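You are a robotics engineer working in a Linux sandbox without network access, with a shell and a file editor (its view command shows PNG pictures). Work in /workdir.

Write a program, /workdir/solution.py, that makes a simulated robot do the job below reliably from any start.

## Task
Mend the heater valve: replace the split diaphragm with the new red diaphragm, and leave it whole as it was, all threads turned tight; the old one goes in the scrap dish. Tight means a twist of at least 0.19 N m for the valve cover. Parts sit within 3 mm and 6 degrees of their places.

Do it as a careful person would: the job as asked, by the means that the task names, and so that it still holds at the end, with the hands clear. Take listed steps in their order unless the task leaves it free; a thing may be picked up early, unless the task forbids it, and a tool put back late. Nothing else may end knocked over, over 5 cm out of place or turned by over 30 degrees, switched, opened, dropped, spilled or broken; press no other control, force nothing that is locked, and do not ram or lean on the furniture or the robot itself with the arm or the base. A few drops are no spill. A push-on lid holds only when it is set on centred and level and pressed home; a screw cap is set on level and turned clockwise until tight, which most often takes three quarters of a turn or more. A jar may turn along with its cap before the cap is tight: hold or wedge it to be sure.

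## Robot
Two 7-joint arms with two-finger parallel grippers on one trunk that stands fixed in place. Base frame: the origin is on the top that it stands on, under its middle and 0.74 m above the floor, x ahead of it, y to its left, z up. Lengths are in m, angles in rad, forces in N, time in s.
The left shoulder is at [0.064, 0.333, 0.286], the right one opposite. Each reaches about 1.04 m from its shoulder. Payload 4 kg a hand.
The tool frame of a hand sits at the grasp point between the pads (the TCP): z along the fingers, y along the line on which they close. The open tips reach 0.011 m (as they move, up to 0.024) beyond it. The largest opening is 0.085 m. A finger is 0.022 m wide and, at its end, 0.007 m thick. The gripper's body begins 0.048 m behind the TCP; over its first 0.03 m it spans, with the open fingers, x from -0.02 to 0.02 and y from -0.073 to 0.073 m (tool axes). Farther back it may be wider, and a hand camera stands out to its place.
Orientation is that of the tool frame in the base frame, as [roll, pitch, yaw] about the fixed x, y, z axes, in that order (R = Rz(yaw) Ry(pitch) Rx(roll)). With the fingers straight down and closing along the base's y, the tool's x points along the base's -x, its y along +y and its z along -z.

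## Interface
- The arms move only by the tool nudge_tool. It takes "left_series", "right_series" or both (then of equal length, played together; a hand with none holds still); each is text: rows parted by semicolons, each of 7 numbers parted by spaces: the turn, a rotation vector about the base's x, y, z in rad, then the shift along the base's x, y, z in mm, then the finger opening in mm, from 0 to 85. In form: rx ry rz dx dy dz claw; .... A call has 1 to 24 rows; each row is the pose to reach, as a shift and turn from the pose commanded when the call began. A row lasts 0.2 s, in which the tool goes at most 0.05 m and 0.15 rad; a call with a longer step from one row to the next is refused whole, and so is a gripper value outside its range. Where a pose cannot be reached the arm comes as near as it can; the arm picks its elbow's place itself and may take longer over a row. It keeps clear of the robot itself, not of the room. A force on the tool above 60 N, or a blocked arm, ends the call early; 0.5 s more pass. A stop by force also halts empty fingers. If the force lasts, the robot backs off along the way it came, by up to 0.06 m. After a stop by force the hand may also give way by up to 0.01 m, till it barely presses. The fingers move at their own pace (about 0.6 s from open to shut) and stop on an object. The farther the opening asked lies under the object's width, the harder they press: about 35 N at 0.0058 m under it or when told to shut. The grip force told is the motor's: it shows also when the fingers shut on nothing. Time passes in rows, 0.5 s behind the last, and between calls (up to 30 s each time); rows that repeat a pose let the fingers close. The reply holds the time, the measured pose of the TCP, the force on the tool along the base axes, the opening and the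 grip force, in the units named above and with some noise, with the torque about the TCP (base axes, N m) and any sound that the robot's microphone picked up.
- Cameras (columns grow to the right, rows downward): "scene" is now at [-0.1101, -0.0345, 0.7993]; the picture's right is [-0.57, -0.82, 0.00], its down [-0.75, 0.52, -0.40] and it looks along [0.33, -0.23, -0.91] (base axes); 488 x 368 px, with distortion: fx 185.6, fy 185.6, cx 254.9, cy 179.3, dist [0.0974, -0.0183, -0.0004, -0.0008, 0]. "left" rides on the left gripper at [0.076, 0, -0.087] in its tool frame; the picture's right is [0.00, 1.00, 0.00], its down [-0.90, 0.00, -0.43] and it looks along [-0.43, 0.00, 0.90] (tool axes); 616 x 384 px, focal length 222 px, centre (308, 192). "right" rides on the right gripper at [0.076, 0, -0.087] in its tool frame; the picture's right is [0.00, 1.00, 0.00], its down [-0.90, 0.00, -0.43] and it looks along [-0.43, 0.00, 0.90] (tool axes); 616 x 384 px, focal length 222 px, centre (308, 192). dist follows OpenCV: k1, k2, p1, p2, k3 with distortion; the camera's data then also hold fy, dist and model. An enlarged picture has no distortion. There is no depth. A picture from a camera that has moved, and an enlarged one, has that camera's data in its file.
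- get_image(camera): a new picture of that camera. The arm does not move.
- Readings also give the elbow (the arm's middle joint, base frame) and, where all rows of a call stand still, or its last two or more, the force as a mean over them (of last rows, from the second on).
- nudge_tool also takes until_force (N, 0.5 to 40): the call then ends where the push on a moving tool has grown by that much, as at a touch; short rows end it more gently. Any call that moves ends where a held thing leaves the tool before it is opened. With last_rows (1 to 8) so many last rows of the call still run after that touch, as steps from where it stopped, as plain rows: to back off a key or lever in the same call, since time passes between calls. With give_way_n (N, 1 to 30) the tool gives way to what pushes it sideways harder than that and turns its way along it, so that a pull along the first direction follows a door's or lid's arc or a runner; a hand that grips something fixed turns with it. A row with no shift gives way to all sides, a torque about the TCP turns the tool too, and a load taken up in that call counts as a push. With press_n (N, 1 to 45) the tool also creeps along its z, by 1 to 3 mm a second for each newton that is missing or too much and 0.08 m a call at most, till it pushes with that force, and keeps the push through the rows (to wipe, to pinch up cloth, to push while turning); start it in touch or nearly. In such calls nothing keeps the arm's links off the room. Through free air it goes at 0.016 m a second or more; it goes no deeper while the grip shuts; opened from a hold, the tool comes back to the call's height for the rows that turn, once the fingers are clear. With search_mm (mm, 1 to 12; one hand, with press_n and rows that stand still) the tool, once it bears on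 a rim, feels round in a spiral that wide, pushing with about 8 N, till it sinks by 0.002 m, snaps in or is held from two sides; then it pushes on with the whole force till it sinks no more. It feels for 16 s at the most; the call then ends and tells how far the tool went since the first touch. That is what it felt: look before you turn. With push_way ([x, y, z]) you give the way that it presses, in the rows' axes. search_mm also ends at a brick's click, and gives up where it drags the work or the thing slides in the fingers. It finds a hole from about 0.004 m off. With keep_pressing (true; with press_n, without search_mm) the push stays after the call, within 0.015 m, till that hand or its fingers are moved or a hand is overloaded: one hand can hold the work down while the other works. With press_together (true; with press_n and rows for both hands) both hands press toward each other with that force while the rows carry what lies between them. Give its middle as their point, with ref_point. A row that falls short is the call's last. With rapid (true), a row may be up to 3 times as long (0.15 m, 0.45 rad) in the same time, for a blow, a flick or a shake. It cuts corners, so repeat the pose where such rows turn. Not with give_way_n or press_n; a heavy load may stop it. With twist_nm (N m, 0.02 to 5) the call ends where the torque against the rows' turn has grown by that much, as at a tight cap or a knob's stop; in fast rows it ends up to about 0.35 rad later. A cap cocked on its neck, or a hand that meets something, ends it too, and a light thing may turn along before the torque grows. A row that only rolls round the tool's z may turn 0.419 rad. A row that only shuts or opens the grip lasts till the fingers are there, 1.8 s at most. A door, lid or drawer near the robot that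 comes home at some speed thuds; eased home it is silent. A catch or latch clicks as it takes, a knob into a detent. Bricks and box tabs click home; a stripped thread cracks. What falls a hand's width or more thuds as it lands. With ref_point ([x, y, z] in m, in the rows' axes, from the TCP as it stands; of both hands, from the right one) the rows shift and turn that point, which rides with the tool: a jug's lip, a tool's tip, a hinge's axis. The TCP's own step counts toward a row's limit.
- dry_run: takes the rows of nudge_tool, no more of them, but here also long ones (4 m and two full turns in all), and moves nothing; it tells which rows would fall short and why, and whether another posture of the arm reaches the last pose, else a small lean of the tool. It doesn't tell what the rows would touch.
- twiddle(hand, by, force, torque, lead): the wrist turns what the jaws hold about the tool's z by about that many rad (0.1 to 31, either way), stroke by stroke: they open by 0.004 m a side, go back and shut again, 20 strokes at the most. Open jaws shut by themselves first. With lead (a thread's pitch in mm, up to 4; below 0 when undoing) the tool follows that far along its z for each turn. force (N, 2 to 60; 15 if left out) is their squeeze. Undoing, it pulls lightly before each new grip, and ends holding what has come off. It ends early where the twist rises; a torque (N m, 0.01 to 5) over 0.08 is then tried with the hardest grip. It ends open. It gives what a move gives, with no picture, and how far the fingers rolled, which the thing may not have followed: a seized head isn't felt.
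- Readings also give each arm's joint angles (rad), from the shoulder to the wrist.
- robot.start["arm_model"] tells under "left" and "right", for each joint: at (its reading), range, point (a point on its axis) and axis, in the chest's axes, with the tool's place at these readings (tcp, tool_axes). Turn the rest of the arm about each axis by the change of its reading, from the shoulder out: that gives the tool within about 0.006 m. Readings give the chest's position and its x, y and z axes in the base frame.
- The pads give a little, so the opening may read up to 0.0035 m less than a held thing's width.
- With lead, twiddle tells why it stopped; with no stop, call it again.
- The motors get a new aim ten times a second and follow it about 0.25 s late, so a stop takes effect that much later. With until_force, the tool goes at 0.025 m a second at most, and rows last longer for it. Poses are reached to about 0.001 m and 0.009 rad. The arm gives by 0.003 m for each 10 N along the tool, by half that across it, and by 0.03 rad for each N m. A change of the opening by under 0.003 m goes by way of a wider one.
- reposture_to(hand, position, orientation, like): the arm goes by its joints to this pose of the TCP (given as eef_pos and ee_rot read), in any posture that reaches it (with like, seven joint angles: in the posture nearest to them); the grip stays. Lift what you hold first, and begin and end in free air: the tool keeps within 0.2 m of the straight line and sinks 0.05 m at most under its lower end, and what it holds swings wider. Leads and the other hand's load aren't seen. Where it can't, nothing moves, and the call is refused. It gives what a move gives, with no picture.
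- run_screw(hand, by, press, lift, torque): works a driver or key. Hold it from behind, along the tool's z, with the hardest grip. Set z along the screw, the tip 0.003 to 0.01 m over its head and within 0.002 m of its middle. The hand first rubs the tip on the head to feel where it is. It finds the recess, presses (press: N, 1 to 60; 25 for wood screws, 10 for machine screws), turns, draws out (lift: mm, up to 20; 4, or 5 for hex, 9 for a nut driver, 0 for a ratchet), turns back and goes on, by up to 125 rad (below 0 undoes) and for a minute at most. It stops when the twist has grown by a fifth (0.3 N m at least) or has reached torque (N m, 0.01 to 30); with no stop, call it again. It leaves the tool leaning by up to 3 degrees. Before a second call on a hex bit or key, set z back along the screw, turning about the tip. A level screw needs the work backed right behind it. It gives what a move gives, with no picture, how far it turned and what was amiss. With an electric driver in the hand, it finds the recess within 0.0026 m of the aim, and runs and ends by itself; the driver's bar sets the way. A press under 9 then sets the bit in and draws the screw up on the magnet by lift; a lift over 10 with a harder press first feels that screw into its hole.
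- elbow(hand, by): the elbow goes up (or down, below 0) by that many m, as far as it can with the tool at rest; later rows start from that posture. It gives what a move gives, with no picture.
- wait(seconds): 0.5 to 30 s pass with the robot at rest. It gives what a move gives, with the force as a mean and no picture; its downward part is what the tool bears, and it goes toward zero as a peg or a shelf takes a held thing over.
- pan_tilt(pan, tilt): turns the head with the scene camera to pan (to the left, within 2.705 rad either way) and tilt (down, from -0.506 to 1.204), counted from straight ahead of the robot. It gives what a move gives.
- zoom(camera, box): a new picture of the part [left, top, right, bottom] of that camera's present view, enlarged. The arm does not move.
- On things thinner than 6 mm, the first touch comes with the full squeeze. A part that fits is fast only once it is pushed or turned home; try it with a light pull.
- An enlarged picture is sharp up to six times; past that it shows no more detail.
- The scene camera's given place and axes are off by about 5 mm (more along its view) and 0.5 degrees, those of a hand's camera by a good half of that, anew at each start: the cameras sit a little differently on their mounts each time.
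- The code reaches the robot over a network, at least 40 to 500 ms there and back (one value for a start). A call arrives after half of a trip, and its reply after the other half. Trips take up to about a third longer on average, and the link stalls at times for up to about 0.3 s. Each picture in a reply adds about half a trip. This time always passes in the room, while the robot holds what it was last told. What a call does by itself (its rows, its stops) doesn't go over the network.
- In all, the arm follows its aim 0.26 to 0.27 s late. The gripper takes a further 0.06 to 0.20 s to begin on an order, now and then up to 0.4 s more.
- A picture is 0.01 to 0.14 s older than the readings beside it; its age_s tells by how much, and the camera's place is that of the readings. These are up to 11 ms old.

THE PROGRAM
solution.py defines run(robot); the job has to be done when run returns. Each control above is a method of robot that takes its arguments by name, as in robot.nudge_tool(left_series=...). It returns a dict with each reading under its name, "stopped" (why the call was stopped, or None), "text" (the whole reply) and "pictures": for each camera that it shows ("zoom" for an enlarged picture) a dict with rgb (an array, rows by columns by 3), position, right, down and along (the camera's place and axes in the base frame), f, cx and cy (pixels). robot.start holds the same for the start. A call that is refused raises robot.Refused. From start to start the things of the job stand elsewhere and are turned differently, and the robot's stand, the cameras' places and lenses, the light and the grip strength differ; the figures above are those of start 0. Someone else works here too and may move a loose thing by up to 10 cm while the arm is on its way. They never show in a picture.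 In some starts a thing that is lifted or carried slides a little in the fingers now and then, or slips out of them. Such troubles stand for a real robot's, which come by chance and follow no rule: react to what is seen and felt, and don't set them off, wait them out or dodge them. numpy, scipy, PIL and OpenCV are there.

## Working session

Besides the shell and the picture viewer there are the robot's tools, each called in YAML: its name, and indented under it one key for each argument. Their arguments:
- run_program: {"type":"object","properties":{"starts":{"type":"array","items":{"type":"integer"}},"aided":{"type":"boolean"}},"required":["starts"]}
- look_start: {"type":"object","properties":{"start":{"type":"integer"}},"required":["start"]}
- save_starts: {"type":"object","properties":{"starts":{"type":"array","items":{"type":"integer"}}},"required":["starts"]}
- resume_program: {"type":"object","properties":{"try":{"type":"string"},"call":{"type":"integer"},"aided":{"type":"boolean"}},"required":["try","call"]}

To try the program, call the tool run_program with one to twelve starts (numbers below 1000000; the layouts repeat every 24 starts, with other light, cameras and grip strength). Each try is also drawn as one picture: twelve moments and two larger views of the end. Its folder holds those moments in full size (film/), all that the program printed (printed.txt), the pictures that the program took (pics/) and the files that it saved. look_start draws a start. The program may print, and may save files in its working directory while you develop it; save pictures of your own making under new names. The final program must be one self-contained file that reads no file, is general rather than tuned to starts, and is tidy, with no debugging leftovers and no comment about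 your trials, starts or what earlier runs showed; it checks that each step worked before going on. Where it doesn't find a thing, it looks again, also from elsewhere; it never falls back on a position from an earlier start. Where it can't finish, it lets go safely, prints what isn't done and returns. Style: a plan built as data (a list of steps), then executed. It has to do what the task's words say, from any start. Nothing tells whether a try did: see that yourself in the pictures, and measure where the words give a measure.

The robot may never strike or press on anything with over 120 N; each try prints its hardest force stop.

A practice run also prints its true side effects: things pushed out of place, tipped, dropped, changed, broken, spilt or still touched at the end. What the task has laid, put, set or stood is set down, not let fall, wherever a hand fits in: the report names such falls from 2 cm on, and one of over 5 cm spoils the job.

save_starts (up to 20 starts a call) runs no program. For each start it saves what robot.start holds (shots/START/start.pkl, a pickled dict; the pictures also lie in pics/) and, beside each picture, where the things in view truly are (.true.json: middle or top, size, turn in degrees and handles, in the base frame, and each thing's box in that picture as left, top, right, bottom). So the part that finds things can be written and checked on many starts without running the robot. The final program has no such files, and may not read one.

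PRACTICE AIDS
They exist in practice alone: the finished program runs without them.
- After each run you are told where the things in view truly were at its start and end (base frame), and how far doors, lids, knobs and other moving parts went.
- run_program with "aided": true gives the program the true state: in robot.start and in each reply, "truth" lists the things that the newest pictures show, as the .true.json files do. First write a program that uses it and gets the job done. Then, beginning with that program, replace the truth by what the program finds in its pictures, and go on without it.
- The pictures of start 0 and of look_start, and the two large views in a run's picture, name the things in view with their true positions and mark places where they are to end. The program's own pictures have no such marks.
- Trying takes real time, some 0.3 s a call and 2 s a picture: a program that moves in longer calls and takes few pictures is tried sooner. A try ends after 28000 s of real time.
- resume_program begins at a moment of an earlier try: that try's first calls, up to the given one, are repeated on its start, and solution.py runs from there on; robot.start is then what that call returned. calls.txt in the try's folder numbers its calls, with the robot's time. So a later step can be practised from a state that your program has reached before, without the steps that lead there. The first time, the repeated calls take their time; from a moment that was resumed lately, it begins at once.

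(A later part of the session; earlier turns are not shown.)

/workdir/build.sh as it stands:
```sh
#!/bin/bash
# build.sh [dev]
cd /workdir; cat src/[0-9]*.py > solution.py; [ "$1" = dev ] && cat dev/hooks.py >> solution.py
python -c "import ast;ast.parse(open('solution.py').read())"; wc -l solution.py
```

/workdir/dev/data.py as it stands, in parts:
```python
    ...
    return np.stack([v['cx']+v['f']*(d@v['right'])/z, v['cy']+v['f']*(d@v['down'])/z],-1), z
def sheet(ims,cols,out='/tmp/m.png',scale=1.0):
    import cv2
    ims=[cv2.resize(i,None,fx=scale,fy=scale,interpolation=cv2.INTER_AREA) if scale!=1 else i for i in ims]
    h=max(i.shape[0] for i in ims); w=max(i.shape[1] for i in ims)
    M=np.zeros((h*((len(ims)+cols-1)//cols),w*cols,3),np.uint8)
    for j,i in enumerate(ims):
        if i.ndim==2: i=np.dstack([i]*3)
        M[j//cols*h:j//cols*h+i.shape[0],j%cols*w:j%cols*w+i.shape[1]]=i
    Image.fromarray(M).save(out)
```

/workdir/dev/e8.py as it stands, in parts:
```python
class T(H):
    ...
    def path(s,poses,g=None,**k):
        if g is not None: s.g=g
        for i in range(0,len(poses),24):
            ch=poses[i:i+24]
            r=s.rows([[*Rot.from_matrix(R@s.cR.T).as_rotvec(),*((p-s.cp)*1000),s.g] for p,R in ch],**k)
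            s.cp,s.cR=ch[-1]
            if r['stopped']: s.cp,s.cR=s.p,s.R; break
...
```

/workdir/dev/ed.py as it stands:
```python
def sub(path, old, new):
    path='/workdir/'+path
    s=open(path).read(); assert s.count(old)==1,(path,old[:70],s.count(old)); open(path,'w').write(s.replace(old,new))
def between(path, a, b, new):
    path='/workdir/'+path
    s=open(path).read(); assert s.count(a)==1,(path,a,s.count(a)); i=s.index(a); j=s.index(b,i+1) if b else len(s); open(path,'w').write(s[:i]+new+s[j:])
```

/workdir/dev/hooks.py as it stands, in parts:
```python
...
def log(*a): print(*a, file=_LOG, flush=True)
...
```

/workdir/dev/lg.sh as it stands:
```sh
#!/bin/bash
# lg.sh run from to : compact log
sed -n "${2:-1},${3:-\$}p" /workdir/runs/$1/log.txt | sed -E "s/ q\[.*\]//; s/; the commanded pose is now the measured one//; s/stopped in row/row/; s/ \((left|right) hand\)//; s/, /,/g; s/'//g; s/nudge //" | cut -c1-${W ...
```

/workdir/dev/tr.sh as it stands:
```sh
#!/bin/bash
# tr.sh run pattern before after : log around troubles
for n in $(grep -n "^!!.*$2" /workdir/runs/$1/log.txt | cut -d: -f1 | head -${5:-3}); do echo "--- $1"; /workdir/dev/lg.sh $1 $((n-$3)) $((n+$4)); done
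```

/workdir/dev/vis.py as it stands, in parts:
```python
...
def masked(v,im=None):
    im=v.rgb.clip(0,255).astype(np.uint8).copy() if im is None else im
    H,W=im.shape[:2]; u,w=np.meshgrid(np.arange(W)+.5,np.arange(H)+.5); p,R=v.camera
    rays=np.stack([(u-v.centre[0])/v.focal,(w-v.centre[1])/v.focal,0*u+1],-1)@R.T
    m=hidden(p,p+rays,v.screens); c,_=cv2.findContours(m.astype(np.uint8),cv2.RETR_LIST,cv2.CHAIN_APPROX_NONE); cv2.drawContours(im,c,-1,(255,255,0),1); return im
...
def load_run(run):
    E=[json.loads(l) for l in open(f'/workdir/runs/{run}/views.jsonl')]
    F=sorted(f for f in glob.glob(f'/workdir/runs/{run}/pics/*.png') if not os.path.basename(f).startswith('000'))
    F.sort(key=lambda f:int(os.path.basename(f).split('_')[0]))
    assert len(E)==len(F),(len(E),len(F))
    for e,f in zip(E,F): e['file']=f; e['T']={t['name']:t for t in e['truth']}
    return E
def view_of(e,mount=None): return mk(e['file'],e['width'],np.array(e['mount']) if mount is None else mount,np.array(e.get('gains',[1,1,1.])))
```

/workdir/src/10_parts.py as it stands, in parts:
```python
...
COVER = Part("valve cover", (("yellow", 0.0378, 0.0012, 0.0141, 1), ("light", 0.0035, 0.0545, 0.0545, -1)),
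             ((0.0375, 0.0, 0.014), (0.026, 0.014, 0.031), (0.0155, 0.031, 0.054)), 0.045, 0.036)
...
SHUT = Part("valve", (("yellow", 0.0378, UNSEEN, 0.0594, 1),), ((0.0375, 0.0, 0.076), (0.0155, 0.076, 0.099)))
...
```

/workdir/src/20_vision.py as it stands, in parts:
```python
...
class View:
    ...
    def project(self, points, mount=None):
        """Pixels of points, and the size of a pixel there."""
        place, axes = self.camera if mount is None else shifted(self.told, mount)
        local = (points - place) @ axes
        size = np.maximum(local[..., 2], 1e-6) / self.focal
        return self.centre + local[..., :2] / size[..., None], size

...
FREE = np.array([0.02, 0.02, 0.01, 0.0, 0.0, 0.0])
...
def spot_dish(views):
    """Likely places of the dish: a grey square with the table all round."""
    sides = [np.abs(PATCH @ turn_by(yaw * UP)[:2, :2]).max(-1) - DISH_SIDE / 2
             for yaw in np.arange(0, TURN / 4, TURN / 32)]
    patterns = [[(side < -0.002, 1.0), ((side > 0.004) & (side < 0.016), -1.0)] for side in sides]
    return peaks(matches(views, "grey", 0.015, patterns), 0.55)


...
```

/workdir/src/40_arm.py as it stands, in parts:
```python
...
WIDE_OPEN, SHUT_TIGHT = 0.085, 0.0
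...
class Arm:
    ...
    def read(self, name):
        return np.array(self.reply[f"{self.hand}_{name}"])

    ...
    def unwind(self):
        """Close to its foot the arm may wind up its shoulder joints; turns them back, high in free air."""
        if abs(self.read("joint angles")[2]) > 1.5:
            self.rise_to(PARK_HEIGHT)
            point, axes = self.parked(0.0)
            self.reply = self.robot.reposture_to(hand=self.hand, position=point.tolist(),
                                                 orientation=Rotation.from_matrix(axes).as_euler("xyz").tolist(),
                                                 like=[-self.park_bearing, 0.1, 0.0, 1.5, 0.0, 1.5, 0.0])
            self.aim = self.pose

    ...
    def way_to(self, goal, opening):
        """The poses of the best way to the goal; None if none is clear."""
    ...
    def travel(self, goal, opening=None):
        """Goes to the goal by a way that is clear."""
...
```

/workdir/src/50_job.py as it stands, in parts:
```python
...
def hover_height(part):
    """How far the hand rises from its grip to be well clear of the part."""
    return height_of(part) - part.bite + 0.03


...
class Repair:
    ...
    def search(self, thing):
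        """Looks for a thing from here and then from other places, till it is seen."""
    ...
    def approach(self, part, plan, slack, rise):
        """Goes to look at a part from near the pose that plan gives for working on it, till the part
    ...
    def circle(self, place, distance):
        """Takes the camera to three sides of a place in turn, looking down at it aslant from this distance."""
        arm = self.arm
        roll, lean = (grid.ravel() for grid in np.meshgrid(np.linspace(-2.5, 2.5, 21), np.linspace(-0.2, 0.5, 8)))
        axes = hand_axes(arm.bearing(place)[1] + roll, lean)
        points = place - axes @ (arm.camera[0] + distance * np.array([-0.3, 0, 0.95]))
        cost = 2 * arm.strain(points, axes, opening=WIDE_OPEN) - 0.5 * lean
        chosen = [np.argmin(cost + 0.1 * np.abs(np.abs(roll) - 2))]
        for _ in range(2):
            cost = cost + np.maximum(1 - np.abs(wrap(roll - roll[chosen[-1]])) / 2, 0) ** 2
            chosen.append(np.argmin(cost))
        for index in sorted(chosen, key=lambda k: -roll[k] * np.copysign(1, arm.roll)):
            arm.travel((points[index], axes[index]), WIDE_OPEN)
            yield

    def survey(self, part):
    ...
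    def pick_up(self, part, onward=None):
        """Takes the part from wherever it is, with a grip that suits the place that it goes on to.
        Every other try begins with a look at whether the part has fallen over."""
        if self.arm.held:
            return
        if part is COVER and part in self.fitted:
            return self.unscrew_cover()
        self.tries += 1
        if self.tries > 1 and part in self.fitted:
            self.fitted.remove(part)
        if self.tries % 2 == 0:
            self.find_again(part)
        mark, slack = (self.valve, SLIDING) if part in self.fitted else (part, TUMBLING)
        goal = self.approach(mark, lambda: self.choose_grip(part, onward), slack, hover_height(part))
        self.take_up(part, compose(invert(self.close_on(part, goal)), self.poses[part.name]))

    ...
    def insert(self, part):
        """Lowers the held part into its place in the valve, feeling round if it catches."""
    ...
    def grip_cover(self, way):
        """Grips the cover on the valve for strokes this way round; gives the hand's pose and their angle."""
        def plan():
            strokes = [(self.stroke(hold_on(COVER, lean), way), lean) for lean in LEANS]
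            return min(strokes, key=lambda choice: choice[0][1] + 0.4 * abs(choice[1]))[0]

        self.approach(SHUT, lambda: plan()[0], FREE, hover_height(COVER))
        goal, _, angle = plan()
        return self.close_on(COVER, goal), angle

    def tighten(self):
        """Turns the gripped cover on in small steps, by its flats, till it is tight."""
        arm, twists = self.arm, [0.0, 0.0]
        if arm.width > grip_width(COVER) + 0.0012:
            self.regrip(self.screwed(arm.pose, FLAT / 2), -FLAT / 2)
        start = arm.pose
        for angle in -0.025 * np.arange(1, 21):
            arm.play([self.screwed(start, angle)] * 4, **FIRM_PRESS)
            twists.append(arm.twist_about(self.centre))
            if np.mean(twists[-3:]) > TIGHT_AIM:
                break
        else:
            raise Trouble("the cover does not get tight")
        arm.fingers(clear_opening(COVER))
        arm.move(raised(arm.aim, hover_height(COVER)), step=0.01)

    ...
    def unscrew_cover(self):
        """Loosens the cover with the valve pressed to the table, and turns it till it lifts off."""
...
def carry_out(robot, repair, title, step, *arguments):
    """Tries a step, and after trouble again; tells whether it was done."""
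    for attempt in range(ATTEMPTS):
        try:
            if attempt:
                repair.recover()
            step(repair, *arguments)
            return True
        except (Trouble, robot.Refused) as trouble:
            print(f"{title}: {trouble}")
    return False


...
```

```bash
cd /workdir && grep -E "^==|nudge|repos" runs/033_start90/log.txt | sed -E 's/^ +([0-9]+) .* p(\[[^]]*\]) y([-0-9]+) l([-0-9.]+) .* q(\[[^]]*\]).*/\1 \2 y\3 l\4 \5/' | awk '/^==/{print; next} {n++; if (n%4==0) print}' | cut -c1-120; for d in runs/03[23]*; do echo -n "${d:5} "; grep -oE " q\[[^]]*\]" $d/log.txt | tr -d 'q[],' | awk '{a=$3<0?-$3:$3; if(a>m)m=a} END{print m}'; done | paste - - - -
```

```text
== look over the table
5 [375.9, 481.0, 379.9] y25 l-0.2 [-0.4, 0.1, 0.0, 1.5, -0.0, 1.5, 0.0]
13 [354.6, -141.1, 379.7] y-53 l-0.0 [0.8, 0.1, 0.2, 1.5, -0.0, 1.5, -1.5]
== check the hand's camera
21 [176.5, 237.0, 160.7] y35 l22.8 [-1.9, -0.8, -1.3, 2.4, -0.6, 1.5, 0.5]
== unscrew the cover
28 [176.1, 230.5, 104.8] y-91 l20.2 [-1.2, -0.6, -1.9, 2.5, -0.4, 0.7, 1.3]
33 [178.8, 230.2, 102.3] y-47 l20.3 [-1.6, -0.7, -1.8, 2.4, -0.6, 1.0, 1.0]
37 [179.8, 233.2, 107.1] y-2 l20.0 [-1.8, -0.7, -1.7, 2.4, -0.7, 1.2, 0.7]
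41 [180.3, 233.1, 107.8] y-1 l19.8 [-1.8, -0.7, -1.7, 2.4, -0.7, 1.2, 0.7]
45 [179.7, 233.2, 107.9] y-2 l20.0 [-1.8, -0.7, -1.7, 2.4, -0.7, 1.2, 0.7]
49 [180.0, 233.0, 108.6] y-2 l19.9 [-1.8, -0.7, -1.7, 2.4, -0.7, 1.2, 0.7]
53 [179.3, 233.2, 109.4] y-2 l20.1 [-1.8, -0.7, -1.7, 2.4, -0.7, 1.2, 0.7]
57 [179.4, 232.9, 109.7] y-2 l20.0 [-1.8, -0.7, -1.7, 2.4, -0.7, 1.2, 0.7]
61 [180.1, 233.0, 110.1] y-2 l19.8 [-1.8, -0.7, -1.7, 2.4, -0.7, 1.2, 0.7]
65 [179.9, 233.3, 110.5] y-1 l19.9 [-1.8, -0.7, -1.7, 2.4, -0.7, 1.2, 0.7]
69 [179.4, 233.0, 111.1] y-2 l19.9 [-1.8, -0.7, -1.7, 2.4, -0.7, 1.2, 0.7]
73 [175.2, 228.4, 110.0] y-91 l20.0 [-1.2, -0.6, -1.9, 2.4, -0.4, 0.8, 1.3]
77 [179.8, 232.2, 190.7] y-2 l20.0 [-1.6, -0.6, -1.4, 2.3, -0.5, 1.4, 0.5]
== put the cover aside
82 [246.1, 450.9, 88.7] y68 l19.6 [-3.1, -1.2, -1.5, 2.2, -0.9, 1.6, 0.9]
== put the cover aside
88 [333.7, 8.6, 60.3] y-7 l19.5 [-1.8, -1.2, -1.8, 1.6, -1.1, 1.6, 0.3]
== put the push pin aside
94 [178.8, 234.2, 165.5] y0 l20.1 [-1.7, -0.7, -1.4, 2.3, -0.6, 1.4, 0.7]
99 [179.5, 233.9, 113.8] y0 l20.1 [-1.8, -0.8, -1.6, 2.4, -0.7, 1.3, 0.8]
105 [230.9, 390.9, 49.7] y52 l17.0 [-2.9, -1.0, -1.7, 2.4, -1.0, 1.2, 1.0]
== lay the split diaphragm in the scrap dish
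111 [179.9, 233.6, 123.7] y-7 l20.2 [-1.7, -0.8, -1.5, 2.4, -0.7, 1.3, 0.8]
116 [178.5, 233.5, 94.5] y-7 l20.2 [-1.8, -0.9, -1.6, 2.4, -0.8, 1.2, 0.9]
122 [151.1, 71.5, 45.3] y-52 l19.4 [-1.4, -0.9, -2.1, 2.1, -0.8, 1.1, 0.7]
126 [136.9, 90.6, 110.7] y-52 l-0.2 [-1.0, -0.5, -1.8, 2.4, -0.8, 0.8, 0.6]
== fit the red diaphragm
133 [289.0, 297.1, 32.8] y60 l20.7 [-2.6, -1.0, -1.9, 2.3, -1.1, 1.2, 0.5]
138 [289.1, 297.0, 54.1] y60 l20.6 [-2.6, -0.9, -1.9, 2.3, -1.0, 1.2, 0.4]
144 [179.3, 233.9, 92.2] y-0 l20.0 [-1.9, -0.7, -1.9, 2.4, -0.7, 1.0, 0.6]
== fit the push pin
149 [232.5, 393.1, 111.6] y53 l20.2 [-2.8, -0.7, -1.8, 2.3, -0.7, 1.2, 0.7]
155 [232.0, 392.6, 47.4] y52 l21.4 [-3.0, -0.9, -2.0, 2.4, -0.9, 1.1, 0.8]
160 [178.8, 234.3, 151.7] y0 l20.0 [-1.7, -0.5, -1.7, 2.4, -0.5, 1.1, 0.4]
165 [177.3, 232.7, 101.1] y0 l17.9 [-1.9, -0.6, -1.9, 2.5, -0.7, 1.0, 0.5]
== set the cover on
171 [332.8, 10.4, 108.4] y-7 l20.6 [-1.9, -0.9, -2.1, 1.6, -0.8, 1.5, 0.1]
176 [334.1, 8.8, 72.5] y-7 l20.6 [-1.9, -1.0, -2.1, 1.6, -0.9, 1.4, 0.1]
181 [178.7, 234.5, 189.6] y7 l19.9 [-1.6, -0.3, -1.6, 2.3, -0.4, 1.2, 0.1]
186 [180.4, 234.1, 110.3] y7 l20.9 [-2.0, -0.6, -1.9, 2.4, -0.6, 1.0, 0.5]
== screw the cover tight
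192 [178.5, 234.0, 110.9] y8 l20.0 [-1.9, -0.6, -1.9, 2.4, -0.6, 1.0, 0.5]
197 [176.0, 229.6, 109.9] y-82 l19.9 [-1.4, -0.5, -2.1, 2.4, -0.2, 0.8, 1.0]
201 [176.4, 229.4, 110.5] y-82 l19.9 [-1.4, -0.5, -2.1, 2.4, -0.3, 0.8, 1.0]
205 [176.1, 229.3, 109.9] y-82 l20.0 [-1.4, -0.5, -2.0, 2.4, -0.3, 0.8, 1.0]
209 [176.2, 229.7, 109.0] y-82 l19.8 [-1.4, -0.5, -2.0, 2.4, -0.3, 0.8, 1.1]
213 [176.4, 229.7, 107.6] y-82 l19.8 [-1.4, -0.5, -2.0, 2.4, -0.3, 0.8, 1.1]
217 [176.4, 229.3, 107.9] y-82 l19.7 [-1.3, -0.5, -1.9, 2.4, -0.3, 0.8, 1.1]
221 [176.4, 230.0, 107.5] y-82 l19.7 [-1.3, -0.6, -1.9, 2.4, -0.4, 0.8, 1.2]
225 [176.4, 229.9, 107.5] y-82 l19.7 [-1.3, -0.6, -1.9, 2.4, -0.4, 0.8, 1.2]
229 [176.3, 229.1, 105.1] y-82 l19.8 [-1.3, -0.6, -1.9, 2.4, -0.4, 0.8, 1.2]
233 [177.6, 229.9, 104.2] y-66 l20.1 [-1.4, -0.6, -1.9, 2.4, -0.5, 0.9, 1.1]
237 [176.6, 230.1, 102.3] y-71 l19.9 [-1.4, -0.6, -1.9, 2.4, -0.5, 0.9, 1.2]
241 [177.1, 230.4, 102.2] y-77 l20.1 [-1.4, -0.6, -1.9, 2.4, -0.4, 0.8, 1.2]
245 [176.1, 230.6, 102.2] y-83 l19.8 [-1.3, -0.6, -1.9, 2.4, -0.4, 0.8, 1.2]
249 [176.2, 230.7, 102.4] y-88 l20.1 [-1.3, -0.6, -1.9, 2.4, -0.4, 0.8, 1.3]
253 [175.0, 230.8, 102.2] y-93 l20.0 [-1.2, -0.6, -1.9, 2.5, -0.4, 0.7, 1.3]
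== screw the cover tight
257 [179.1, 234.1, 159.1] y8 l20.1 [0.0, 0.1, -0.4, 2.4, -0.1, 0.9, -0.4]
263 [181.6, 234.6, 106.8] y-2 l29.7 [0.0, 0.5, -0.4, 2.3, -0.0, 0.9, -0.4]
267 [181.6, 234.1, 102.2] y-6 l30.1 [0.1, 0.5, -0.4, 2.3, -0.0, 0.9, -0.4]
271 [180.7, 234.4, 144.8] y-8 l29.8 [0.1, 0.4, -0.4, 2.3, -0.0, 1.0, -0.3]
== see that the split diaphragm is still in the dish
== take the hand clear
032_start72 0.7	032_start73 0.7	032_start74 0.7	032_start75 1.3
032_start76 1.1	032_start77 0.9	032_start78 0.7	032_start79 0.9
032_start80 0.7	032_start81 0.6	032_start82 0.8	032_start83 1.2
033_start84 0.8	033_start85 0.8	033_start86 0.9	033_start87 0.7
033_start88 1.2	033_start89 1.5	033_start90 2.2	033_start91 0.5
033_start92 0.6	033_start93 0.8	033_start94 0.7	033_start95 0.5
```

```bash
cd /workdir && for d in runs/032* runs/033*; do echo -n "${d:5} "; awk '/== screw the cover/{f=1} /== see that/{f=0} f&&/twist /&&!/nudge/{printf "%.2f ", $2; n++} f&&/nudge/{match($0,/ w[0-9.]+ g[0-9.]+/); last=substr($0,RSTART,RLENGTH)} f&&/twist /&&!/nudge/{keep=last} END{print keep, "n=" n}' $d/log.txt; done; for d in runs/032* runs/033*; do echo -n "${d:9} "; grep -B3 -E "^== (put the push|lay|fit the|unscrew|set the|screw)" $d/log.txt | grep -oE " q\[[^]]*\]" | tr -d 'q[],' | awk '{a=$3<0?-$3:$3; if(a>m)m=a} END{print m}'; done | paste - - - - - -
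```

```text
032_start72 0.17 0.15 0.23 0.20 0.23 0.23 0.26 0.26 0.30 0.25 0.31  w0.0302 g24.5 n=11
032_start73 0.05 0.18 0.23 0.21 0.25 0.28 0.26 0.26 0.33  w0.0302 g20.8 n=9
032_start74 0.14 0.17 0.21 0.22 0.24 0.27 0.29 0.28  w0.0304 g27.5 n=8
032_start75 0.10 0.21 0.22 0.22 0.18 0.25 0.25 0.31 0.33  w0.0303 g36.7 n=9
032_start76 0.22 0.17 0.22 0.27 0.27 0.23 0.26 0.28 0.30  w0.0305 g42.6 n=9
032_start77 0.17 0.15 0.19 0.20 0.23 0.25 0.23 0.30 0.26 0.33  w0.0304 g42.4 n=10
032_start78 0.07 0.07 0.12 0.18 0.24 0.21 0.24 0.26 0.19 0.27 0.27 0.29 0.24 0.31  w0.0303 g20.7 n=14
032_start79 0.17 0.19 0.21 0.22 0.20 0.25 0.28 0.32 0.28  w0.0302 g37.0 n=9
032_start80 0.11 0.17 0.17 0.21 0.22 0.22 0.22 0.30 0.28 0.28  w0.0299 g31.8 n=10
032_start81 0.09 0.19 0.17 0.20 0.22 0.24 0.27 0.29 0.33  w0.0306 g37.8 n=9
032_start82 0.07 0.18 0.20 0.20 0.23 0.21 0.21 0.22 0.25 0.29 0.32  w0.0306 g22.1 n=11
032_start83 0.12 0.17 0.21 0.20 0.24 0.24 0.24 0.33 0.29  w0.0304 g41.6 n=9
033_start84 0.12 0.13 0.16 0.22 0.23 0.21 0.25 0.25 0.28 0.31  w0.0304 g26.5 n=10
033_start85 0.15 0.18 0.18 0.19 0.25 0.27 0.26 0.28 0.28 0.30  w0.0305 g29.7 n=10
033_start86 0.14 0.16 0.23 0.24 0.18 0.14 0.22 0.32 0.31  w0.0303 g43.8 n=9
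033_start87 0.14 0.14 0.18 0.20 0.18 0.25 0.23 0.31 0.29 0.31  w0.0305 g26.1 n=10
033_start88 0.11 0.23 0.19 0.23 0.26 0.28 0.29 0.34  w0.0306 g37.8 n=8
033_start89 0.18 0.18 0.19 0.21 0.18 0.22 0.27 0.32 0.25  w0.0304 g34.1 n=9
033_start90 0.07 0.14 0.17 0.20 0.13 0.10 0.13 0.09 0.22 0.12 0.24 0.24 0.11 0.19 0.24 0.21 0.09 0.19 0.29 0.24 0.16 0.26 0.30 0.30  w0.0307 g20.6 n=24
033_start91 0.06 0.20 0.20 0.21 0.23 0.23 0.29 0.27 0.32  w0.0301 g23.7 n=9
033_start92 0.07 0.14 0.16 0.16 0.18 0.22 0.23 0.22 0.29 0.29 0.32  w0.0307 g21.8 n=11
033_start93 0.15 0.14 0.11 0.20 0.21 0.24 0.22 0.28 0.29 0.31  w0.0304 g22.6 n=10
033_start94 0.04 0.14 0.18 0.22 0.24 0.20 0.25 0.28 0.33  w0.0303 g23.1 n=9
033_start95 0.17 0.16 0.17 0.17 0.23 0.20 0.25 0.26 0.32 0.34  w0.0304 g38.2 n=10
start72 0.5	start73 0.2	start74 0.5	start75 1.2	start76 0.4	start77 0.9
start78 0.7	start79 0.6	start80 0.6	start81 0.6	start82 0.7	start83 0.6
start84 0.8	start85 0.7	start86 0.4	start87 0.2	start88 0.2	start89 1.4
start90 1.8	start91 0.3	start92 0.6	start93 0.4	start94 0.5	start95 0.5
```

```bash
cd /workdir && python - <<'EOF'
import sys; sys.path.insert(0,'dev')
from ed import *
P,V,A,J='src/10_parts.py','src/20_vision.py','src/40_arm.py','src/50_job.py'
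sub(J,'np.arange(1, 21):','np.arange(1, 17):')
sub(A,'''[2]) > 1.5:''','''[2]) > 1.25:''')
sub(J,'''            arm.travel((points[index], axes[index]), WIDE_OPEN)
            yield
''','''            if arm.way_to((points[index], axes[index]), WIDE_OPEN) is not None:
                arm.travel((points[index], axes[index]), WIDE_OPEN)
            yield
''')
sub(J,'''        self.approach(SHUT, lambda: plan()[0], FREE, hover_height(COVER))
''','''        self.arm.unwind()
        self.approach(SHUT, lambda: plan()[0], FREE, hover_height(COVER))
''')
sub(J,'''            return self.unscrew_cover()
        self.tries += 1
''','''            return self.unscrew_cover()
        self.arm.unwind()
        self.tries += 1
''')
sub(J,'except (Trouble, robot.Refused) as trouble:','except (Trouble, ValueError, robot.Refused) as trouble:')
EOF
./build.sh dev
```

```text
1746 solution.py
```

run_program:
  starts: [90,114,113,99,107,100]
  aided: true

```text
start 90: the program ran to its end; ended at 645 s after 261 calls; force stops 0; side effects: none; picture: runs/034_start90/film.png
truly, at the start (base frame, m): heater valve middle [0.176, 0.233, 0.028], turned -91.0 degrees; red diaphragm middle [0.286, 0.293, 0.009], turned -8.0 degrees; valve cover middle [0.176, 0.233, 0.072], turned -91.0 degrees; scrap top [0.149, 0.082, 0.004], turned -85.0 degrees; heater valve leaflet middle [0.449, 0.325, 0.133], turned -95.0 degrees; scrap dish middle [0.149, 0.082, 0.01], turned -85.0 degrees; repair mat middle [0.169, 0.535, 0.004], turned -129.0 degrees
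truly, at the end (base frame, m): heater valve middle [0.178, 0.234, 0.028], turned -91.0 degrees; valve cover middle [0.178, 0.234, 0.072], turned -89.0 degrees; split diaphragm middle [0.151, 0.081, 0.013], turned -152.0 degrees; scrap top [0.149, 0.082, 0.004], turned -85.0 degrees; scrap dish middle [0.149, 0.082, 0.01], turned -85.0 degrees; heater valve leaflet middle [0.449, 0.325, 0.133], turned -95.0 degrees
put the cover aside: the arm did not get there (None)
The valve is mended.

start 114: the program ran to its end; ended at 612 s after 270 calls; force stops 0; side effects: none; picture: runs/034_start114/film.png
truly, at the start (base frame, m): heater valve middle [0.176, 0.233, 0.028], turned -91.0 degrees; red diaphragm middle [0.286, 0.293, 0.009], turned -8.0 degrees; valve cover middle [0.176, 0.233, 0.072], turned -91.0 degrees; scrap top [0.149, 0.082, 0.004], turned -85.0 degrees; heater valve leaflet middle [0.449, 0.325, 0.133], turned -95.0 degrees; scrap dish middle [0.149, 0.082, 0.01], turned -85.0 degrees; repair mat middle [0.169, 0.535, 0.004], turned -129.0 degrees
truly, at the end (base frame, m): heater valve middle [0.184, 0.234, 0.028], turned -91.0 degrees; valve cover middle [0.184, 0.234, 0.072], turned -34.0 degrees; split diaphragm middle [0.15, 0.07, 0.013], turned -125.0 degrees; scrap top [0.149, 0.082, 0.004], turned -85.0 degrees; scrap dish middle [0.149, 0.082, 0.01], turned -85.0 degrees; heater valve leaflet middle [0.449, 0.325, 0.133], turned -95.0 degrees
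put the cover aside: the arm did not get there (None)
The valve is mended.

start 113: the program ran to its end; ended at 576 s after 274 calls; force stops 0; side effects: none; picture: runs/034_start113/film.png
truly, at the start (base frame, m): heater valve middle [0.314, 0.179, 0.028], turned 156.0 degrees; red diaphragm middle [0.491, 0.057, 0.014], turned -39.0 degrees; push pin middle [0.314, 0.179, 0.081], turned 156.0 degrees; valve cover middle [0.314, 0.179, 0.072], turned 156.0 degrees; scrap top [0.128, 0.139, 0.004], turned 157.0 degrees; heater valve leaflet middle [0.334, -0.104, 0.133], turned 177.0 degrees; repair mat middle [0.58, 0.139, 0.004], turned 160.0 degrees; scrap dish middle [0.128, 0.139, 0.01], turned 157.0 degrees
truly, at the end (base frame, m): heater valve middle [0.313, 0.18, 0.028], turned 155.0 degrees; push pin middle [0.314, 0.179, 0.081], turned 155.0 degrees; valve cover middle [0.313, 0.18, 0.072], turned -158.0 degrees; split diaphragm middle [0.127, 0.142, 0.013], turned 110.0 degrees; scrap top [0.128, 0.139, 0.004], turned 157.0 degrees; scrap dish middle [0.128, 0.139, 0.01], turned 157.0 degrees; heater valve leaflet middle [0.334, -0.104, 0.133], turned 177.0 degrees
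The valve is mended.

start 99: the program ran to its end; ended at 528 s after 257 calls; force stops 0; side effects: none; picture: runs/034_start99/film.png
truly, at the start (base frame, m): heater valve middle [0.459, -0.014, 0.028], turned 96.0 degrees; red diaphragm middle [0.45, -0.198, 0.017], turned -121.0 degrees; push pin middle [0.459, -0.014, 0.081], turned 96.0 degrees; valve cover middle [0.459, -0.014, 0.072], turned 96.0 degrees; scrap top [0.438, 0.169, 0.004], turned 85.0 degrees; repair mat middle [0.404, -0.237, 0.004], turned 87.0 degrees; scrap dish middle [0.438, 0.169, 0.01], turned 85.0 degrees; heater valve leaflet middle [0.179, -0.01, 0.133], turned 92.0 degrees
truly, at the end (base frame, m): heater valve middle [0.461, -0.014, 0.028], turned 96.0 degrees; red diaphragm middle [0.46, -0.015, 0.059], turned -107.0 degrees; push pin middle [0.46, -0.015, 0.081], turned 96.0 degrees; valve cover middle [0.461, -0.014, 0.072], turned 148.0 degrees; split diaphragm middle [0.434, 0.167, 0.013], turned 112.0 degrees; scrap top [0.438, 0.169, 0.004], turned 85.0 degrees; scrap dish middle [0.438, 0.169, 0.01], turned 85.0 degrees; heater valve leaflet middle [0.179, -0.01, 0.133], turned 92.0 degrees
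The valve is mended.

start 107: the program ran to its end; ended at 554 s after 262 calls; force stops 0; side effects: none; picture: runs/034_start107/film.png
truly, at the start (base frame, m): heater valve middle [0.229, 0.304, 0.028], turned -88.0 degrees; red diaphragm middle [0.235, 0.481, 0.017], turned 39.0 degrees; valve cover middle [0.229, 0.304, 0.072], turned -88.0 degrees; scrap top [0.13, 0.079, 0.004], turned -96.0 degrees; heater valve leaflet middle [0.43, 0.277, 0.133], turned -84.0 degrees; scrap dish middle [0.13, 0.079, 0.01], turned -96.0 degrees; repair mat middle [0.175, 0.49, 0.004], turned -90.0 degrees
truly, at the end (base frame, m): heater valve middle [0.229, 0.303, 0.028], turned -90.0 degrees; valve cover middle [0.229, 0.303, 0.072], turned -79.0 degrees; split diaphragm middle [0.138, 0.075, 0.013], turned -134.0 degrees; scrap top [0.13, 0.079, 0.004], turned -96.0 degrees; scrap dish middle [0.13, 0.079, 0.01], turned -96.0 degrees; heater valve leaflet middle [0.43, 0.277, 0.133], turned -84.0 degrees
lay the split diaphragm in the scrap dish: the dish could not be measured
The valve is mended.

start 100: the program ran to its end; ended at 528 s after 245 calls; force stops 0; side effects: none; picture: runs/034_start100/film.png
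truly, at the start (base frame, m): heater valve middle [0.183, 0.26, 0.028], turned -172.0 degrees; red diaphragm middle [0.277, 0.514, 0.017], turned -70.0 degrees; valve cover middle [0.183, 0.26, 0.072], turned -172.0 degrees; scrap top [0.066, 0.116, 0.004], turned -135.0 degrees; heater valve leaflet middle [0.323, 0.081, 0.133], turned -133.0 degrees; repair mat middle [0.3, 0.501, 0.004], turned -104.0 degrees; scrap dish middle [0.066, 0.116, 0.01], turned -135.0 degrees
truly, at the end (base frame, m): heater valve middle [0.184, 0.258, 0.028], turned -172.0 degrees; valve cover middle [0.184, 0.258, 0.072], turned -106.0 degrees; split diaphragm middle [0.062, 0.113, 0.013], turned -179.0 degrees; scrap top [0.066, 0.116, 0.004], turned -135.0 degrees; scrap dish middle [0.066, 0.116, 0.01], turned -135.0 degrees; heater valve leaflet middle [0.323, 0.081, 0.133], turned -133.0 degrees
The valve is mended.
```

```bash
cd /workdir && W=200 dev/tr.sh 034_start107 "could not be measured" 32 22; for s in 90 114; do echo "## $s"; grep -E "^==|nudge|repos|^!!" runs/034_start$s/log.txt | sed -E 's/^ +([0-9]+) ([a-z]+) .* p(\[[^]]*\]) y([-0-9]+) l([-0-9.]+) .* q(\[[^]]*\]).*/\1 \2 \3 y\4 l\5 \6/' | awk '/== check/{f=1} /== put the push/{f=0} f' | awk 'NR<22 || /repos|==|!!/ || NR%8==0' | cut -c1-120; done
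```

```text
--- 034_start107
  101 l x7  t240.6 p[169.7,431.7,120.7] y45 l16.6 F[-0.1,0.2,-0.4] M[0.0,0.01,-0.02]  w0.0281 g0.0 
  102 zoom left
    fit push pin  q0.92 at[169.5,430.0,8.0] tilt2.7 err[-0.5,-1.0,-0.0] T0 
== lay the split diaphragm in the scrap dish
  103 l x8  t243.3 p[231.7,302.1,124.3] y-8 l19.9 F[0.7,-0.2,-0.4] M[0.0,0.0,0.0]  w0.0281 g0.1 
  104 zoom left
    fit valve  q0.96 at[229.5,302.7,0.0] tilt0.0 err[0.5,-0.3,0.0] T0 
  105 l x1  t244.8 p[232.5,302.1,124.1] y-7 l19.9 F[0.2,0.8,0.1] M[-0.01,0.01,-0.01]  w0.0361 g0.0 
  106 l x9 {until_force: 8} t247.2 p[232.4,301.9,83.5] y-7 l19.9 F[0.0,0.7,0.5] M[-0.03,-0.01,-0.01]  w0.0361 g0.1 
  107 zoom left
    fit valve  q0.84 at[229.1,302.9,0.0] tilt0.0 err[0.1,-0.1,0.0] T0 
  108 l x1  t248.4 p[232.6,301.9,83.7] y-7 l19.8 F[-0.9,-0.3,-0.5] M[-0.01,0.02,-0.03]  w0.0361 g0.0 
  109 l x2  t249.9 p[232.3,302.9,84.0] y-7 l19.8 F[0.5,0.3,0.9] M[0.01,-0.02,-0.01]  w0.0142 g21.0 
  110 l x6 {until_force: 9} t251.7 p[232.4,302.3,95.5] y-7 l19.8 F[0.2,-0.7,-1.5] M[-0.01,-0.01,0.0]  w0.0142 g20.7 
  111 l x1  t252.6 p[232.2,302.3,102.4] y-7 l19.8 F[0.5,0.5,0.3] M[-0.03,0.01,0.0] foot[228.6,302.8,69.4] w0.0142 g20.9 
  112 l x21  t257.6 p[148.6,56.6,70.7] y-45 l19.8 F[0.2,0.2,-0.4] M[-0.01,-0.05,0.04] foot[146.1,59.3,37.7] w0.0142 g21.1 
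  113 l x1  t258.4 p[151.0,58.2,70.9] y-45 l19.8 F[-0.7,-1.0,-0.9] M[0.01,0.02,0.01] foot[148.4,60.8,37.9] w0.0142 g20.9 
  114 get_image left
    spot scrap dish -> [158.0,286.0,0.0] 0.4s
  115 l x24  t264.8 p[187.7,282.9,181.7] y-7 l20.1 F[0.0,0.6,-0.1] M[0.02,-0.03,-0.03] foot[183.9,283.4,148.7] w0.0133 g21.0 
  116 l x2  t265.8 p[188.3,282.5,211.5] y-7 l20.1 F[0.5,0.8,0.5] M[0.01,0.0,0.02] foot[184.5,283.0,178.5] w0.0133 g21.0 
  117 l x1  t266.6 p[186.8,282.2,211.1] y-7 l19.8 F[0.8,0.7,-0.7] M[-0.01,0.02,-0.07] foot[183.1,282.5,178.1] w0.0133 g20.9 
  118 get_image left
    spot scrap dish -> [130.0,78.0,0.0] 0.4s
  119 l x24  t273.0 p[167.3,81.4,70.4] y-41 l20.0 F[-0.2,-0.8,0.2] M[0.01,0.01,0.0] foot[164.4,83.7,37.4] w0.0133 g20.8 
  120 l x2  t274.0 p[150.1,57.9,70.6] y-45 l19.9 F[-0.1,0.0,-0.6] M[0.02,0.02,0.0] foot[147.5,60.5,37.6] w0.0133 g21.1 
  121 get_image left
    spot scrap dish -> [158.0,278.0,0.0] 0.4s
  122 l x24  t280.3 p[186.2,279.0,182.1] y-0 l19.8 F[0.1,-0.2,-0.4] M[-0.01,0.02,0.01] foot[182.5,279.0,149.1] w0.0133 g21.3 
  123 l x2  t281.4 p[186.3,279.0,210.4] y0 l19.8 F[-0.2,0.3,0.1] M[0.02,0.01,-0.04] foot[182.7,278.9,177.4] w0.0133 g20.6 
  124 get_image left
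    spot scrap dish -> [130.0,78.0,0.0] 0.5s
!! Trouble(the dish could not be measured) [scrap,view_dish]
  125 l x1  t283.0 p[186.2,278.9,210.1] y0 l19.8 F[0.0,0.1,0.4] M[-0.03,-0.01,-0.02] foot[182.6,278.8,177.1] w0.0133 g21.2 
== lay the split diaphragm in the scrap dish
  126 l x24  t288.6 p[166.5,81.0,70.6] y-41 l19.8 F[0.3,0.2,0.5] M[0.0,0.0,0.0] foot[163.7,83.4,37.6] w0.0133 g20.7 
  127 l x2  t289.6 p[149.3,58.1,70.3] y-45 l19.9 F[-0.6,-1.0,0.1] M[0.02,0.01,-0.03] foot[146.7,60.7,37.3] w0.0133 g20.6 
  128 get_image left
    spot scrap dish -> [138.0,74.0,0.0] 0.5s
  129 l x2  t291.6 p[139.5,71.4,70.5] y-52 l19.9 F[-0.5,0.2,-1.5] M[-0.03,-0.01,0.02] foot[137.2,74.3,37.5] w0.0133 g20.8 
  130 zoom left
    fit split diaphragm hand q1.00 at[137.4,73.7,36.3] tilt1.0 err[-0.6,-0.3,-0.7] T1 inhand[8.7,0.2,33.2] a18.9
  131 l x7 {until_force: 4} t294.0 p[138.9,72.5,46.5] y-52 l18.6 F[-0.4,-0.3,0.7] M[0.04,0.03,0.01] foot[137.1,74.1,12.2] w0.0133 g20.9 
  132 l x21 {until_force: 3} t296.9 p[139.4,72.6,37.6] y-52 l18.6 F[-0.4,-0.5,-0.1] M[0.03,0.0,0.0] foot[137.7,74.3,3.3] w0.0133 g20.9 STOP row 11: the force on the tool changed by as much as was aske
    lower -0.008 -> 0.003339714709648542 0.0s
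  133 l x2  t298.1 p[139.4,72.6,37.7] y-52 l18.6 F[0.2,0.2,0.1] M[0.0,-0.01,0.01]  w0.0347 g0.1 
  134 l x5  t299.8 p[139.1,72.9,79.0] y-52 l18.6 F[-0.6,-0.3,-0.2] M[0.03,-0.02,0.01]  w0.0347 g0.0 
  135 l x4  t301.3 p[125.9,90.4,110.9] y-53 l0.1 F[0.4,0.2,-0.3] M[0.01,0.01,-0.02]  w0.0347 g0.1 
  136 get_image left
    spot scrap dish -> [130.0,82.0,0.0] 0.5s
  137 zoom left
    fit split diaphragm  q0.81 at[137.8,73.9,4.5] tilt0.9 err[-0.2,-1.1,0.5] T0 
== fit the red diaphragm
  138 l x24  t308.0 p[235.6,485.7,101.8] y60 l20.2 F[0.2,0.6,0.0] M[-0.03,0.02,0.03]  w0.0347 g0.0 
  139 l x1  t308.9 p[235.9,485.8,77.6] y60 l20.2 F[0.5,0.2,0.5] M[-0.01,0.04,0.04]  w0.0347 g0.1 
## 90
== check the hand's camera
15 nudge [178.5, 234.5, 303.0] y-131 l-0.0 [-0.1, -0.4, -0.4, 2.1, -0.2, 1.4, 2.0]
17 nudge [175.7, 233.1, 160.9] y-113 l22.8 [-0.8, -0.6, -1.5, 2.4, -0.2, 0.9, 1.4]
19 nudge [178.0, 236.1, 159.5] y-38 l11.6 [-1.3, -0.6, -1.3, 2.4, -0.5, 1.2, 1.0]
21 nudge [176.4, 236.9, 160.4] y34 l23.0 [-1.9, -0.8, -1.3, 2.4, -0.6, 1.5, 0.5]
23 nudge [174.1, 231.5, 263.1] y5 l-0.1 [-1.0, -0.8, -0.7, 2.3, -0.4, 1.5, 0.4]
== unscrew the cover
25 nudge [175.7, 230.8, 153.2] y-90 l20.1 [-1.0, -0.5, -1.7, 2.4, -0.2, 0.9, 1.1]
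27 nudge [175.7, 230.6, 153.5] y-91 l19.9 [-1.0, -0.5, -1.7, 2.4, -0.2, 0.9, 1.1]
28 nudge [175.7, 231.0, 104.6] y-91 l20.1 [-1.2, -0.6, -1.9, 2.5, -0.4, 0.7, 1.3]
30 nudge [175.6, 231.0, 104.8] y-91 l20.1 [-1.2, -0.6, -1.9, 2.5, -0.4, 0.7, 1.3]
31 nudge [175.7, 230.3, 104.8] y-91 l20.1 [-1.2, -0.6, -1.9, 2.5, -0.4, 0.7, 1.3]
32 nudge [175.6, 229.9, 102.9] y-91 l20.2 [-1.3, -0.6, -1.9, 2.5, -0.4, 0.7, 1.3]
33 nudge [177.9, 230.8, 102.4] y-46 l20.2 [-1.6, -0.7, -1.8, 2.4, -0.6, 1.0, 1.0]
34 nudge [177.9, 230.8, 102.4] y-46 l20.1 [-1.6, -0.7, -1.8, 2.4, -0.6, 1.0, 1.0]
35 nudge [175.7, 230.0, 105.7] y-91 l19.9 [-1.2, -0.6, -1.9, 2.5, -0.4, 0.8, 1.3]
36 nudge [175.5, 230.2, 105.7] y-91 l19.9 [-1.2, -0.6, -1.9, 2.5, -0.4, 0.8, 1.3]
37 nudge [178.5, 233.3, 106.1] y-1 l20.3 [-1.8, -0.7, -1.7, 2.4, -0.7, 1.2, 0.7]
38 nudge [179.0, 233.2, 106.0] y-1 l20.3 [-1.8, -0.7, -1.7, 2.4, -0.7, 1.2, 0.7]
39 nudge [176.1, 229.8, 106.3] y-91 l19.9 [-1.2, -0.6, -1.9, 2.4, -0.4, 0.8, 1.3]
40 nudge [175.7, 230.0, 106.2] y-91 l20.0 [-1.2, -0.6, -1.9, 2.4, -0.4, 0.8, 1.3]
43 nudge [175.7, 229.8, 106.4] y-91 l20.0 [-1.2, -0.6, -1.9, 2.4, -0.4, 0.8, 1.3]
51 nudge [176.1, 230.4, 107.8] y-91 l19.9 [-1.2, -0.6, -1.9, 2.4, -0.4, 0.8, 1.3]
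59 nudge [175.7, 229.9, 108.5] y-91 l19.9 [-1.2, -0.6, -1.9, 2.5, -0.4, 0.8, 1.3]
67 nudge [175.5, 230.3, 109.5] y-91 l20.0 [-1.2, -0.6, -1.8, 2.4, -0.4, 0.8, 1.3]
75 nudge [179.5, 233.1, 113.9] y-1 l19.8 [-1.8, -0.7, -1.6, 2.4, -0.7, 1.2, 0.7]
== put the cover aside
!! Trouble('the arm did not get there (None)') ['put_aside', 'set_down', 'carry_to', 'travel']
82 nudge [245.8, 451.1, 89.2] y68 l19.9 [-3.1, -1.1, -1.6, 2.2, -0.9, 1.5, 0.9]
== put the cover aside
91 nudge [313.4, 9.3, 108.5] y-0 l19.1 [-1.8, -1.0, -1.9, 1.7, -1.0, 1.6, 0.1]
## 114
== check the hand's camera
15 nudge [175.1, 228.8, 303.0] y-133 l0.0 [0.2, -0.4, -0.3, 2.1, -0.1, 1.4, 1.9]
16 nudge [173.9, 229.9, 302.5] y-133 l-0.0 [0.2, -0.4, -0.3, 2.1, -0.1, 1.4, 1.9]
18 nudge [167.9, 231.6, 159.5] y-116 l23.0 [-0.7, -0.4, -1.7, 2.4, 0.0, 0.9, 1.1]
20 nudge [169.5, 232.2, 159.3] y-41 l11.8 [-1.2, -0.4, -1.5, 2.4, -0.4, 1.0, 0.7]
21 nudge [172.1, 231.5, 160.2] y-42 l11.0 [-1.1, -0.4, -1.4, 2.4, -0.4, 1.0, 0.7]
23 nudge [179.6, 230.6, 161.7] y33 l22.6 [-1.9, -0.6, -1.5, 2.4, -0.6, 1.3, 0.3]
24 nudge [178.2, 229.8, 159.8] y33 l22.9 [-1.9, -0.6, -1.5, 2.4, -0.6, 1.3, 0.3]
26 nudge [181.3, 232.7, 261.6] y7 l-0.3 [-1.0, -0.8, -0.7, 2.3, -0.5, 1.5, 0.4]
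== unscrew the cover
28 nudge [177.0, 229.3, 152.5] y-90 l20.1 [-1.0, -0.5, -1.7, 2.4, -0.2, 0.9, 1.2]
29 nudge [174.8, 230.4, 153.1] y-90 l19.9 [-1.0, -0.5, -1.6, 2.4, -0.2, 0.9, 1.2]
31 nudge [174.3, 230.8, 153.2] y-92 l19.9 [-1.0, -0.5, -1.6, 2.4, -0.2, 0.9, 1.2]
32 nudge [174.3, 231.3, 105.3] y-92 l20.1 [-1.2, -0.6, -1.9, 2.5, -0.4, 0.8, 1.3]
34 nudge [173.1, 230.1, 104.2] y-92 l20.0 [-1.2, -0.6, -1.9, 2.5, -0.4, 0.7, 1.3]
35 nudge [175.6, 229.7, 104.6] y-92 l19.9 [-1.2, -0.6, -1.9, 2.5, -0.4, 0.7, 1.3]
36 nudge [175.6, 229.6, 104.4] y-92 l20.1 [-1.2, -0.6, -1.9, 2.5, -0.4, 0.8, 1.3]
37 nudge [178.0, 230.5, 104.5] y-47 l19.7 [-1.5, -0.7, -1.8, 2.4, -0.6, 1.0, 1.0]
38 nudge [178.0, 230.5, 104.5] y-47 l19.7 [-1.5, -0.7, -1.8, 2.4, -0.6, 1.0, 1.0]
39 nudge [173.2, 230.3, 105.6] y-92 l19.9 [-1.2, -0.6, -1.9, 2.5, -0.4, 0.8, 1.3]
40 nudge [175.6, 230.2, 105.8] y-92 l19.9 [-1.2, -0.6, -1.9, 2.5, -0.4, 0.8, 1.3]
43 nudge [174.4, 230.2, 106.6] y-92 l19.8 [-1.2, -0.6, -1.9, 2.5, -0.4, 0.8, 1.3]
51 nudge [173.5, 229.5, 107.3] y-91 l19.7 [-1.2, -0.6, -1.9, 2.5, -0.4, 0.8, 1.3]
59 nudge [173.9, 229.6, 108.5] y-92 l19.9 [-1.2, -0.6, -1.9, 2.5, -0.4, 0.8, 1.3]
67 nudge [173.0, 229.6, 109.1] y-92 l19.9 [-1.2, -0.6, -1.8, 2.5, -0.4, 0.8, 1.3]
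75 nudge [176.8, 233.6, 112.1] y-2 l19.8 [-1.8, -0.7, -1.7, 2.4, -0.7, 1.2, 0.7]
== put the cover aside
83 nudge [260.8, 428.0, 88.6] y61 l20.0 [-3.0, -0.9, -1.8, 2.2, -0.8, 1.3, 0.7]
!! Trouble('the arm did not get there (None)') ['put_aside', 'set_down', 'carry_to', 'travel']
== put the cover aside
90 nudge [313.2, 31.2, 90.3] y-7 l20.1 [-1.8, -1.1, -1.9, 1.7, -1.0, 1.6, 0.3]
```

```bash
cd /workdir && cat dev/vis.py | head -50; ls runs/034_start107/pics | sed -n 1,60p | tr '\n' ' '
```

```text
import sys; sys.path.insert(0,'/workdir/dev')
from data import *
exec(''.join(open(f'/workdir/src/{n}.py').read() for n in('00_head','10_parts','20_vision')))
CAM=(np.array([0.076,0,-0.087]),np.array([[0,1,0],[-0.9024,0,-0.4308],[-0.4308,0,0.9024]]).T)
def mk(p,opening=0.085,mount=None,gains=np.ones(3)):
    if isinstance(p,str): p=pic(p)
    cam=(np.array(p['position']),np.array([p['right'],p['down'],p['along']]).T)
    tool=compose(cam,invert(CAM)); v=View(p,gains,np.zeros(6) if mount is None else mount,{'fingers':(tool,finger_boxes(opening))}); v.tool=tool
    return v
def draw(v,part,pose,im=None,reach=0.001):
    im=v.rgb.clip(0,255).astype(np.uint8).copy() if im is None else im
    o=v.outline(part,pose,reach)
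    for _,r,n,f,s in part.edges:
        for z in(n,f):
            if np.isfinite(z):
                for p in v.project(pose[0]+(r*ROUND+z*UP)[::2]@pose[1].T)[0]: cv2.circle(im,tuple(np.clip(p,-1e4,1e4).astype(int)),0,(0,0,255),-1)
    e=v.misfit(o,pose)
    for p,x in zip(o.pixels,e): cv2.circle(im,tuple(p.astype(int)),1,(0,255,0) if abs(x)<0.0004 else (255,0,255),-1)
    return im
def masked(v,im=None):
    im=v.rgb.clip(0,255).astype(np.uint8).copy() if im is None else im
    H,W=im.shape[:2]; u,w=np.meshgrid(np.arange(W)+.5,np.arange(H)+.5); p,R=v.camera
    rays=np.stack([(u-v.centre[0])/v.focal,(w-v.centre[1])/v.focal,0*u+1],-1)@R.T
    m=hidden(p,p+rays,v.screens); c,_=cv2.findContours(m.astype(np.uint8),cv2.RETR_LIST,cv2.CHAIN_APPROX_NONE); cv2.drawContours(im,c,-1,(255,255,0),1); return im
I3=np.eye(3)
def load_run(run):
    E=[json.loads(l) for l in open(f'/workdir/runs/{run}/views.jsonl')]
    F=sorted(f for f in glob.glob(f'/workdir/runs/{run}/pics/*.png') if not os.path.basename(f).startswith('000'))
    F.sort(key=lambda f:int(os.path.basename(f).split('_')[0]))
    assert len(E)==len(F),(len(E),len(F))
    for e,f in zip(E,F): e['file']=f; e['T']={t['name']:t for t in e['truth']}
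    return E
def view_of(e,mount=None): return mk(e['file'],e['width'],np.array(e['mount']) if mount is None else mount,np.array(e.get('gains',[1,1,1.])))
000_left.json 000_left.png 000_right.json 000_right.png 000_scene.json 000_scene.png 005_left.json 005_left.png 007_left.json 007_left.png 010_left.json 010_left.png 012_right.json 012_right.png 015_right.json 015_right.png 017_right.json 017_right.png 020_zoom.json 020_zoom.png 022_zoom.json 022_zoom.png 025_zoom.json 025_zoom.png 027_zoom.json 027_zoom.png 030_zoom.json 030_zoom.png 033_zoom.json 033_zoom.png 036_zoom.json 036_zoom.png 101_left.json 101_left.png 104_zoom.json 104_zoom.png 109_zoom.json 109_zoom.png 112_zoom.json 112_zoom.png 115_zoom.json 115_zoom.png 120_left.json 120_left.png 123_zoom.json 123_zoom.png 128_zoom.json 128_zoom.png 130_zoom.json 130_zoom.png 134_zoom.json 134_zoom.png 142_left.json 142_left.png 146_left.json 146_left.png 150_left.json 150_left.png 153_left.json 153_left.png 
```

```bash
cd /workdir && python - <<'EOF'
exec(open('dev/vis.py').read())
E=load_run('034_start107')
ims=[]
for e in E:
    if e['n'] in (114,128):
        v=view_of(e); im=masked(v)
        for p,c in (([0.158,0.286,0.015],(255,0,0)),([0.13,0.079,0.015],(0,255,0))):
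            cv2.circle(im,tuple(np.clip(v.project(np.array(p))[0],-1e4,1e4).astype(int)),5,c,2)
        ims.append(np.hstack([im,np.repeat((v.shades['grey']*255).astype(np.uint8)[...,None],3,2)]))
        print(e['n'],[(round(float(s),2),p.round(3)) for s,p in spot_dish([v])])
cv2.imwrite('/tmp/m.png',np.vstack(ims)[...,::-1])
EOF
python - <<'EOF'
import glob,re,numpy as np
for d in sorted(glob.glob('/workdir/runs/03[234]*')):
    last=None; out=[]
    for l in open(d+'/log.txt'):
        m=re.search(r'nudge ([lr]) .* p\[([-\d.]+), ([-\d.]+),.* q\[([^\]]*)\]',l)
        if m:
            q=[float(x) for x in m[4].split(',')]; sy=333 if m[1]=='l' else -333
            last=(q[0]+np.arctan2(float(m[3])-sy,float(m[2])-64),q[2])
        if l.startswith('==') and last: out.append(last)
    o=np.array(out[1:]); print(d[-8:], np.abs(o).max(0).round(1), end=' | ')
EOF
```

```text
114 [(0.89, array([0.126, 0.082, 0.   ])), (0.7, array([0.158, 0.286, 0.   ]))]
128 [(0.89, array([0.126, 0.082, 0.   ])), (0.69, array([0.158, 0.278, 0.   ]))]
_start72 [2.3 0.5] | _start73 [0.8 0.5] | _start74 [1.4 0.5] | _start75 [1.7 1.2] | _start76 [0.9 0.9] | _start77 [0.7 0.9] | _start78 [0.5 0.7] | _start79 [1.6 0.6] | _start80 [0.6 0.7] | _start81 [2.  0.6] | _start82 [0.8 0.8] | _start83 [0.9 0.7] | _start84 [0.7 0.8] | _start85 [0.6 0.8] | _start86 [1.2 0.8] | _start87 [1.2 0.5] | _start88 [2.3 0.9] | _start89 [1.1 1.4] | _start90 [2.7 1.8] | _start91 [1.4 0.3] | _start92 [0.7 0.6] | _start93 [1.5 0.4] | _start94 [0.5 0.6] | _start95 [0.7 0.5] | start100 [0.6 0.6] | start107 [0.7 0.6] | start113 [0.8 0.9] | start114 [2.7 1.9] | _start90 [2.7 1.9] | _start99 [1.7 1. ] | 
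```

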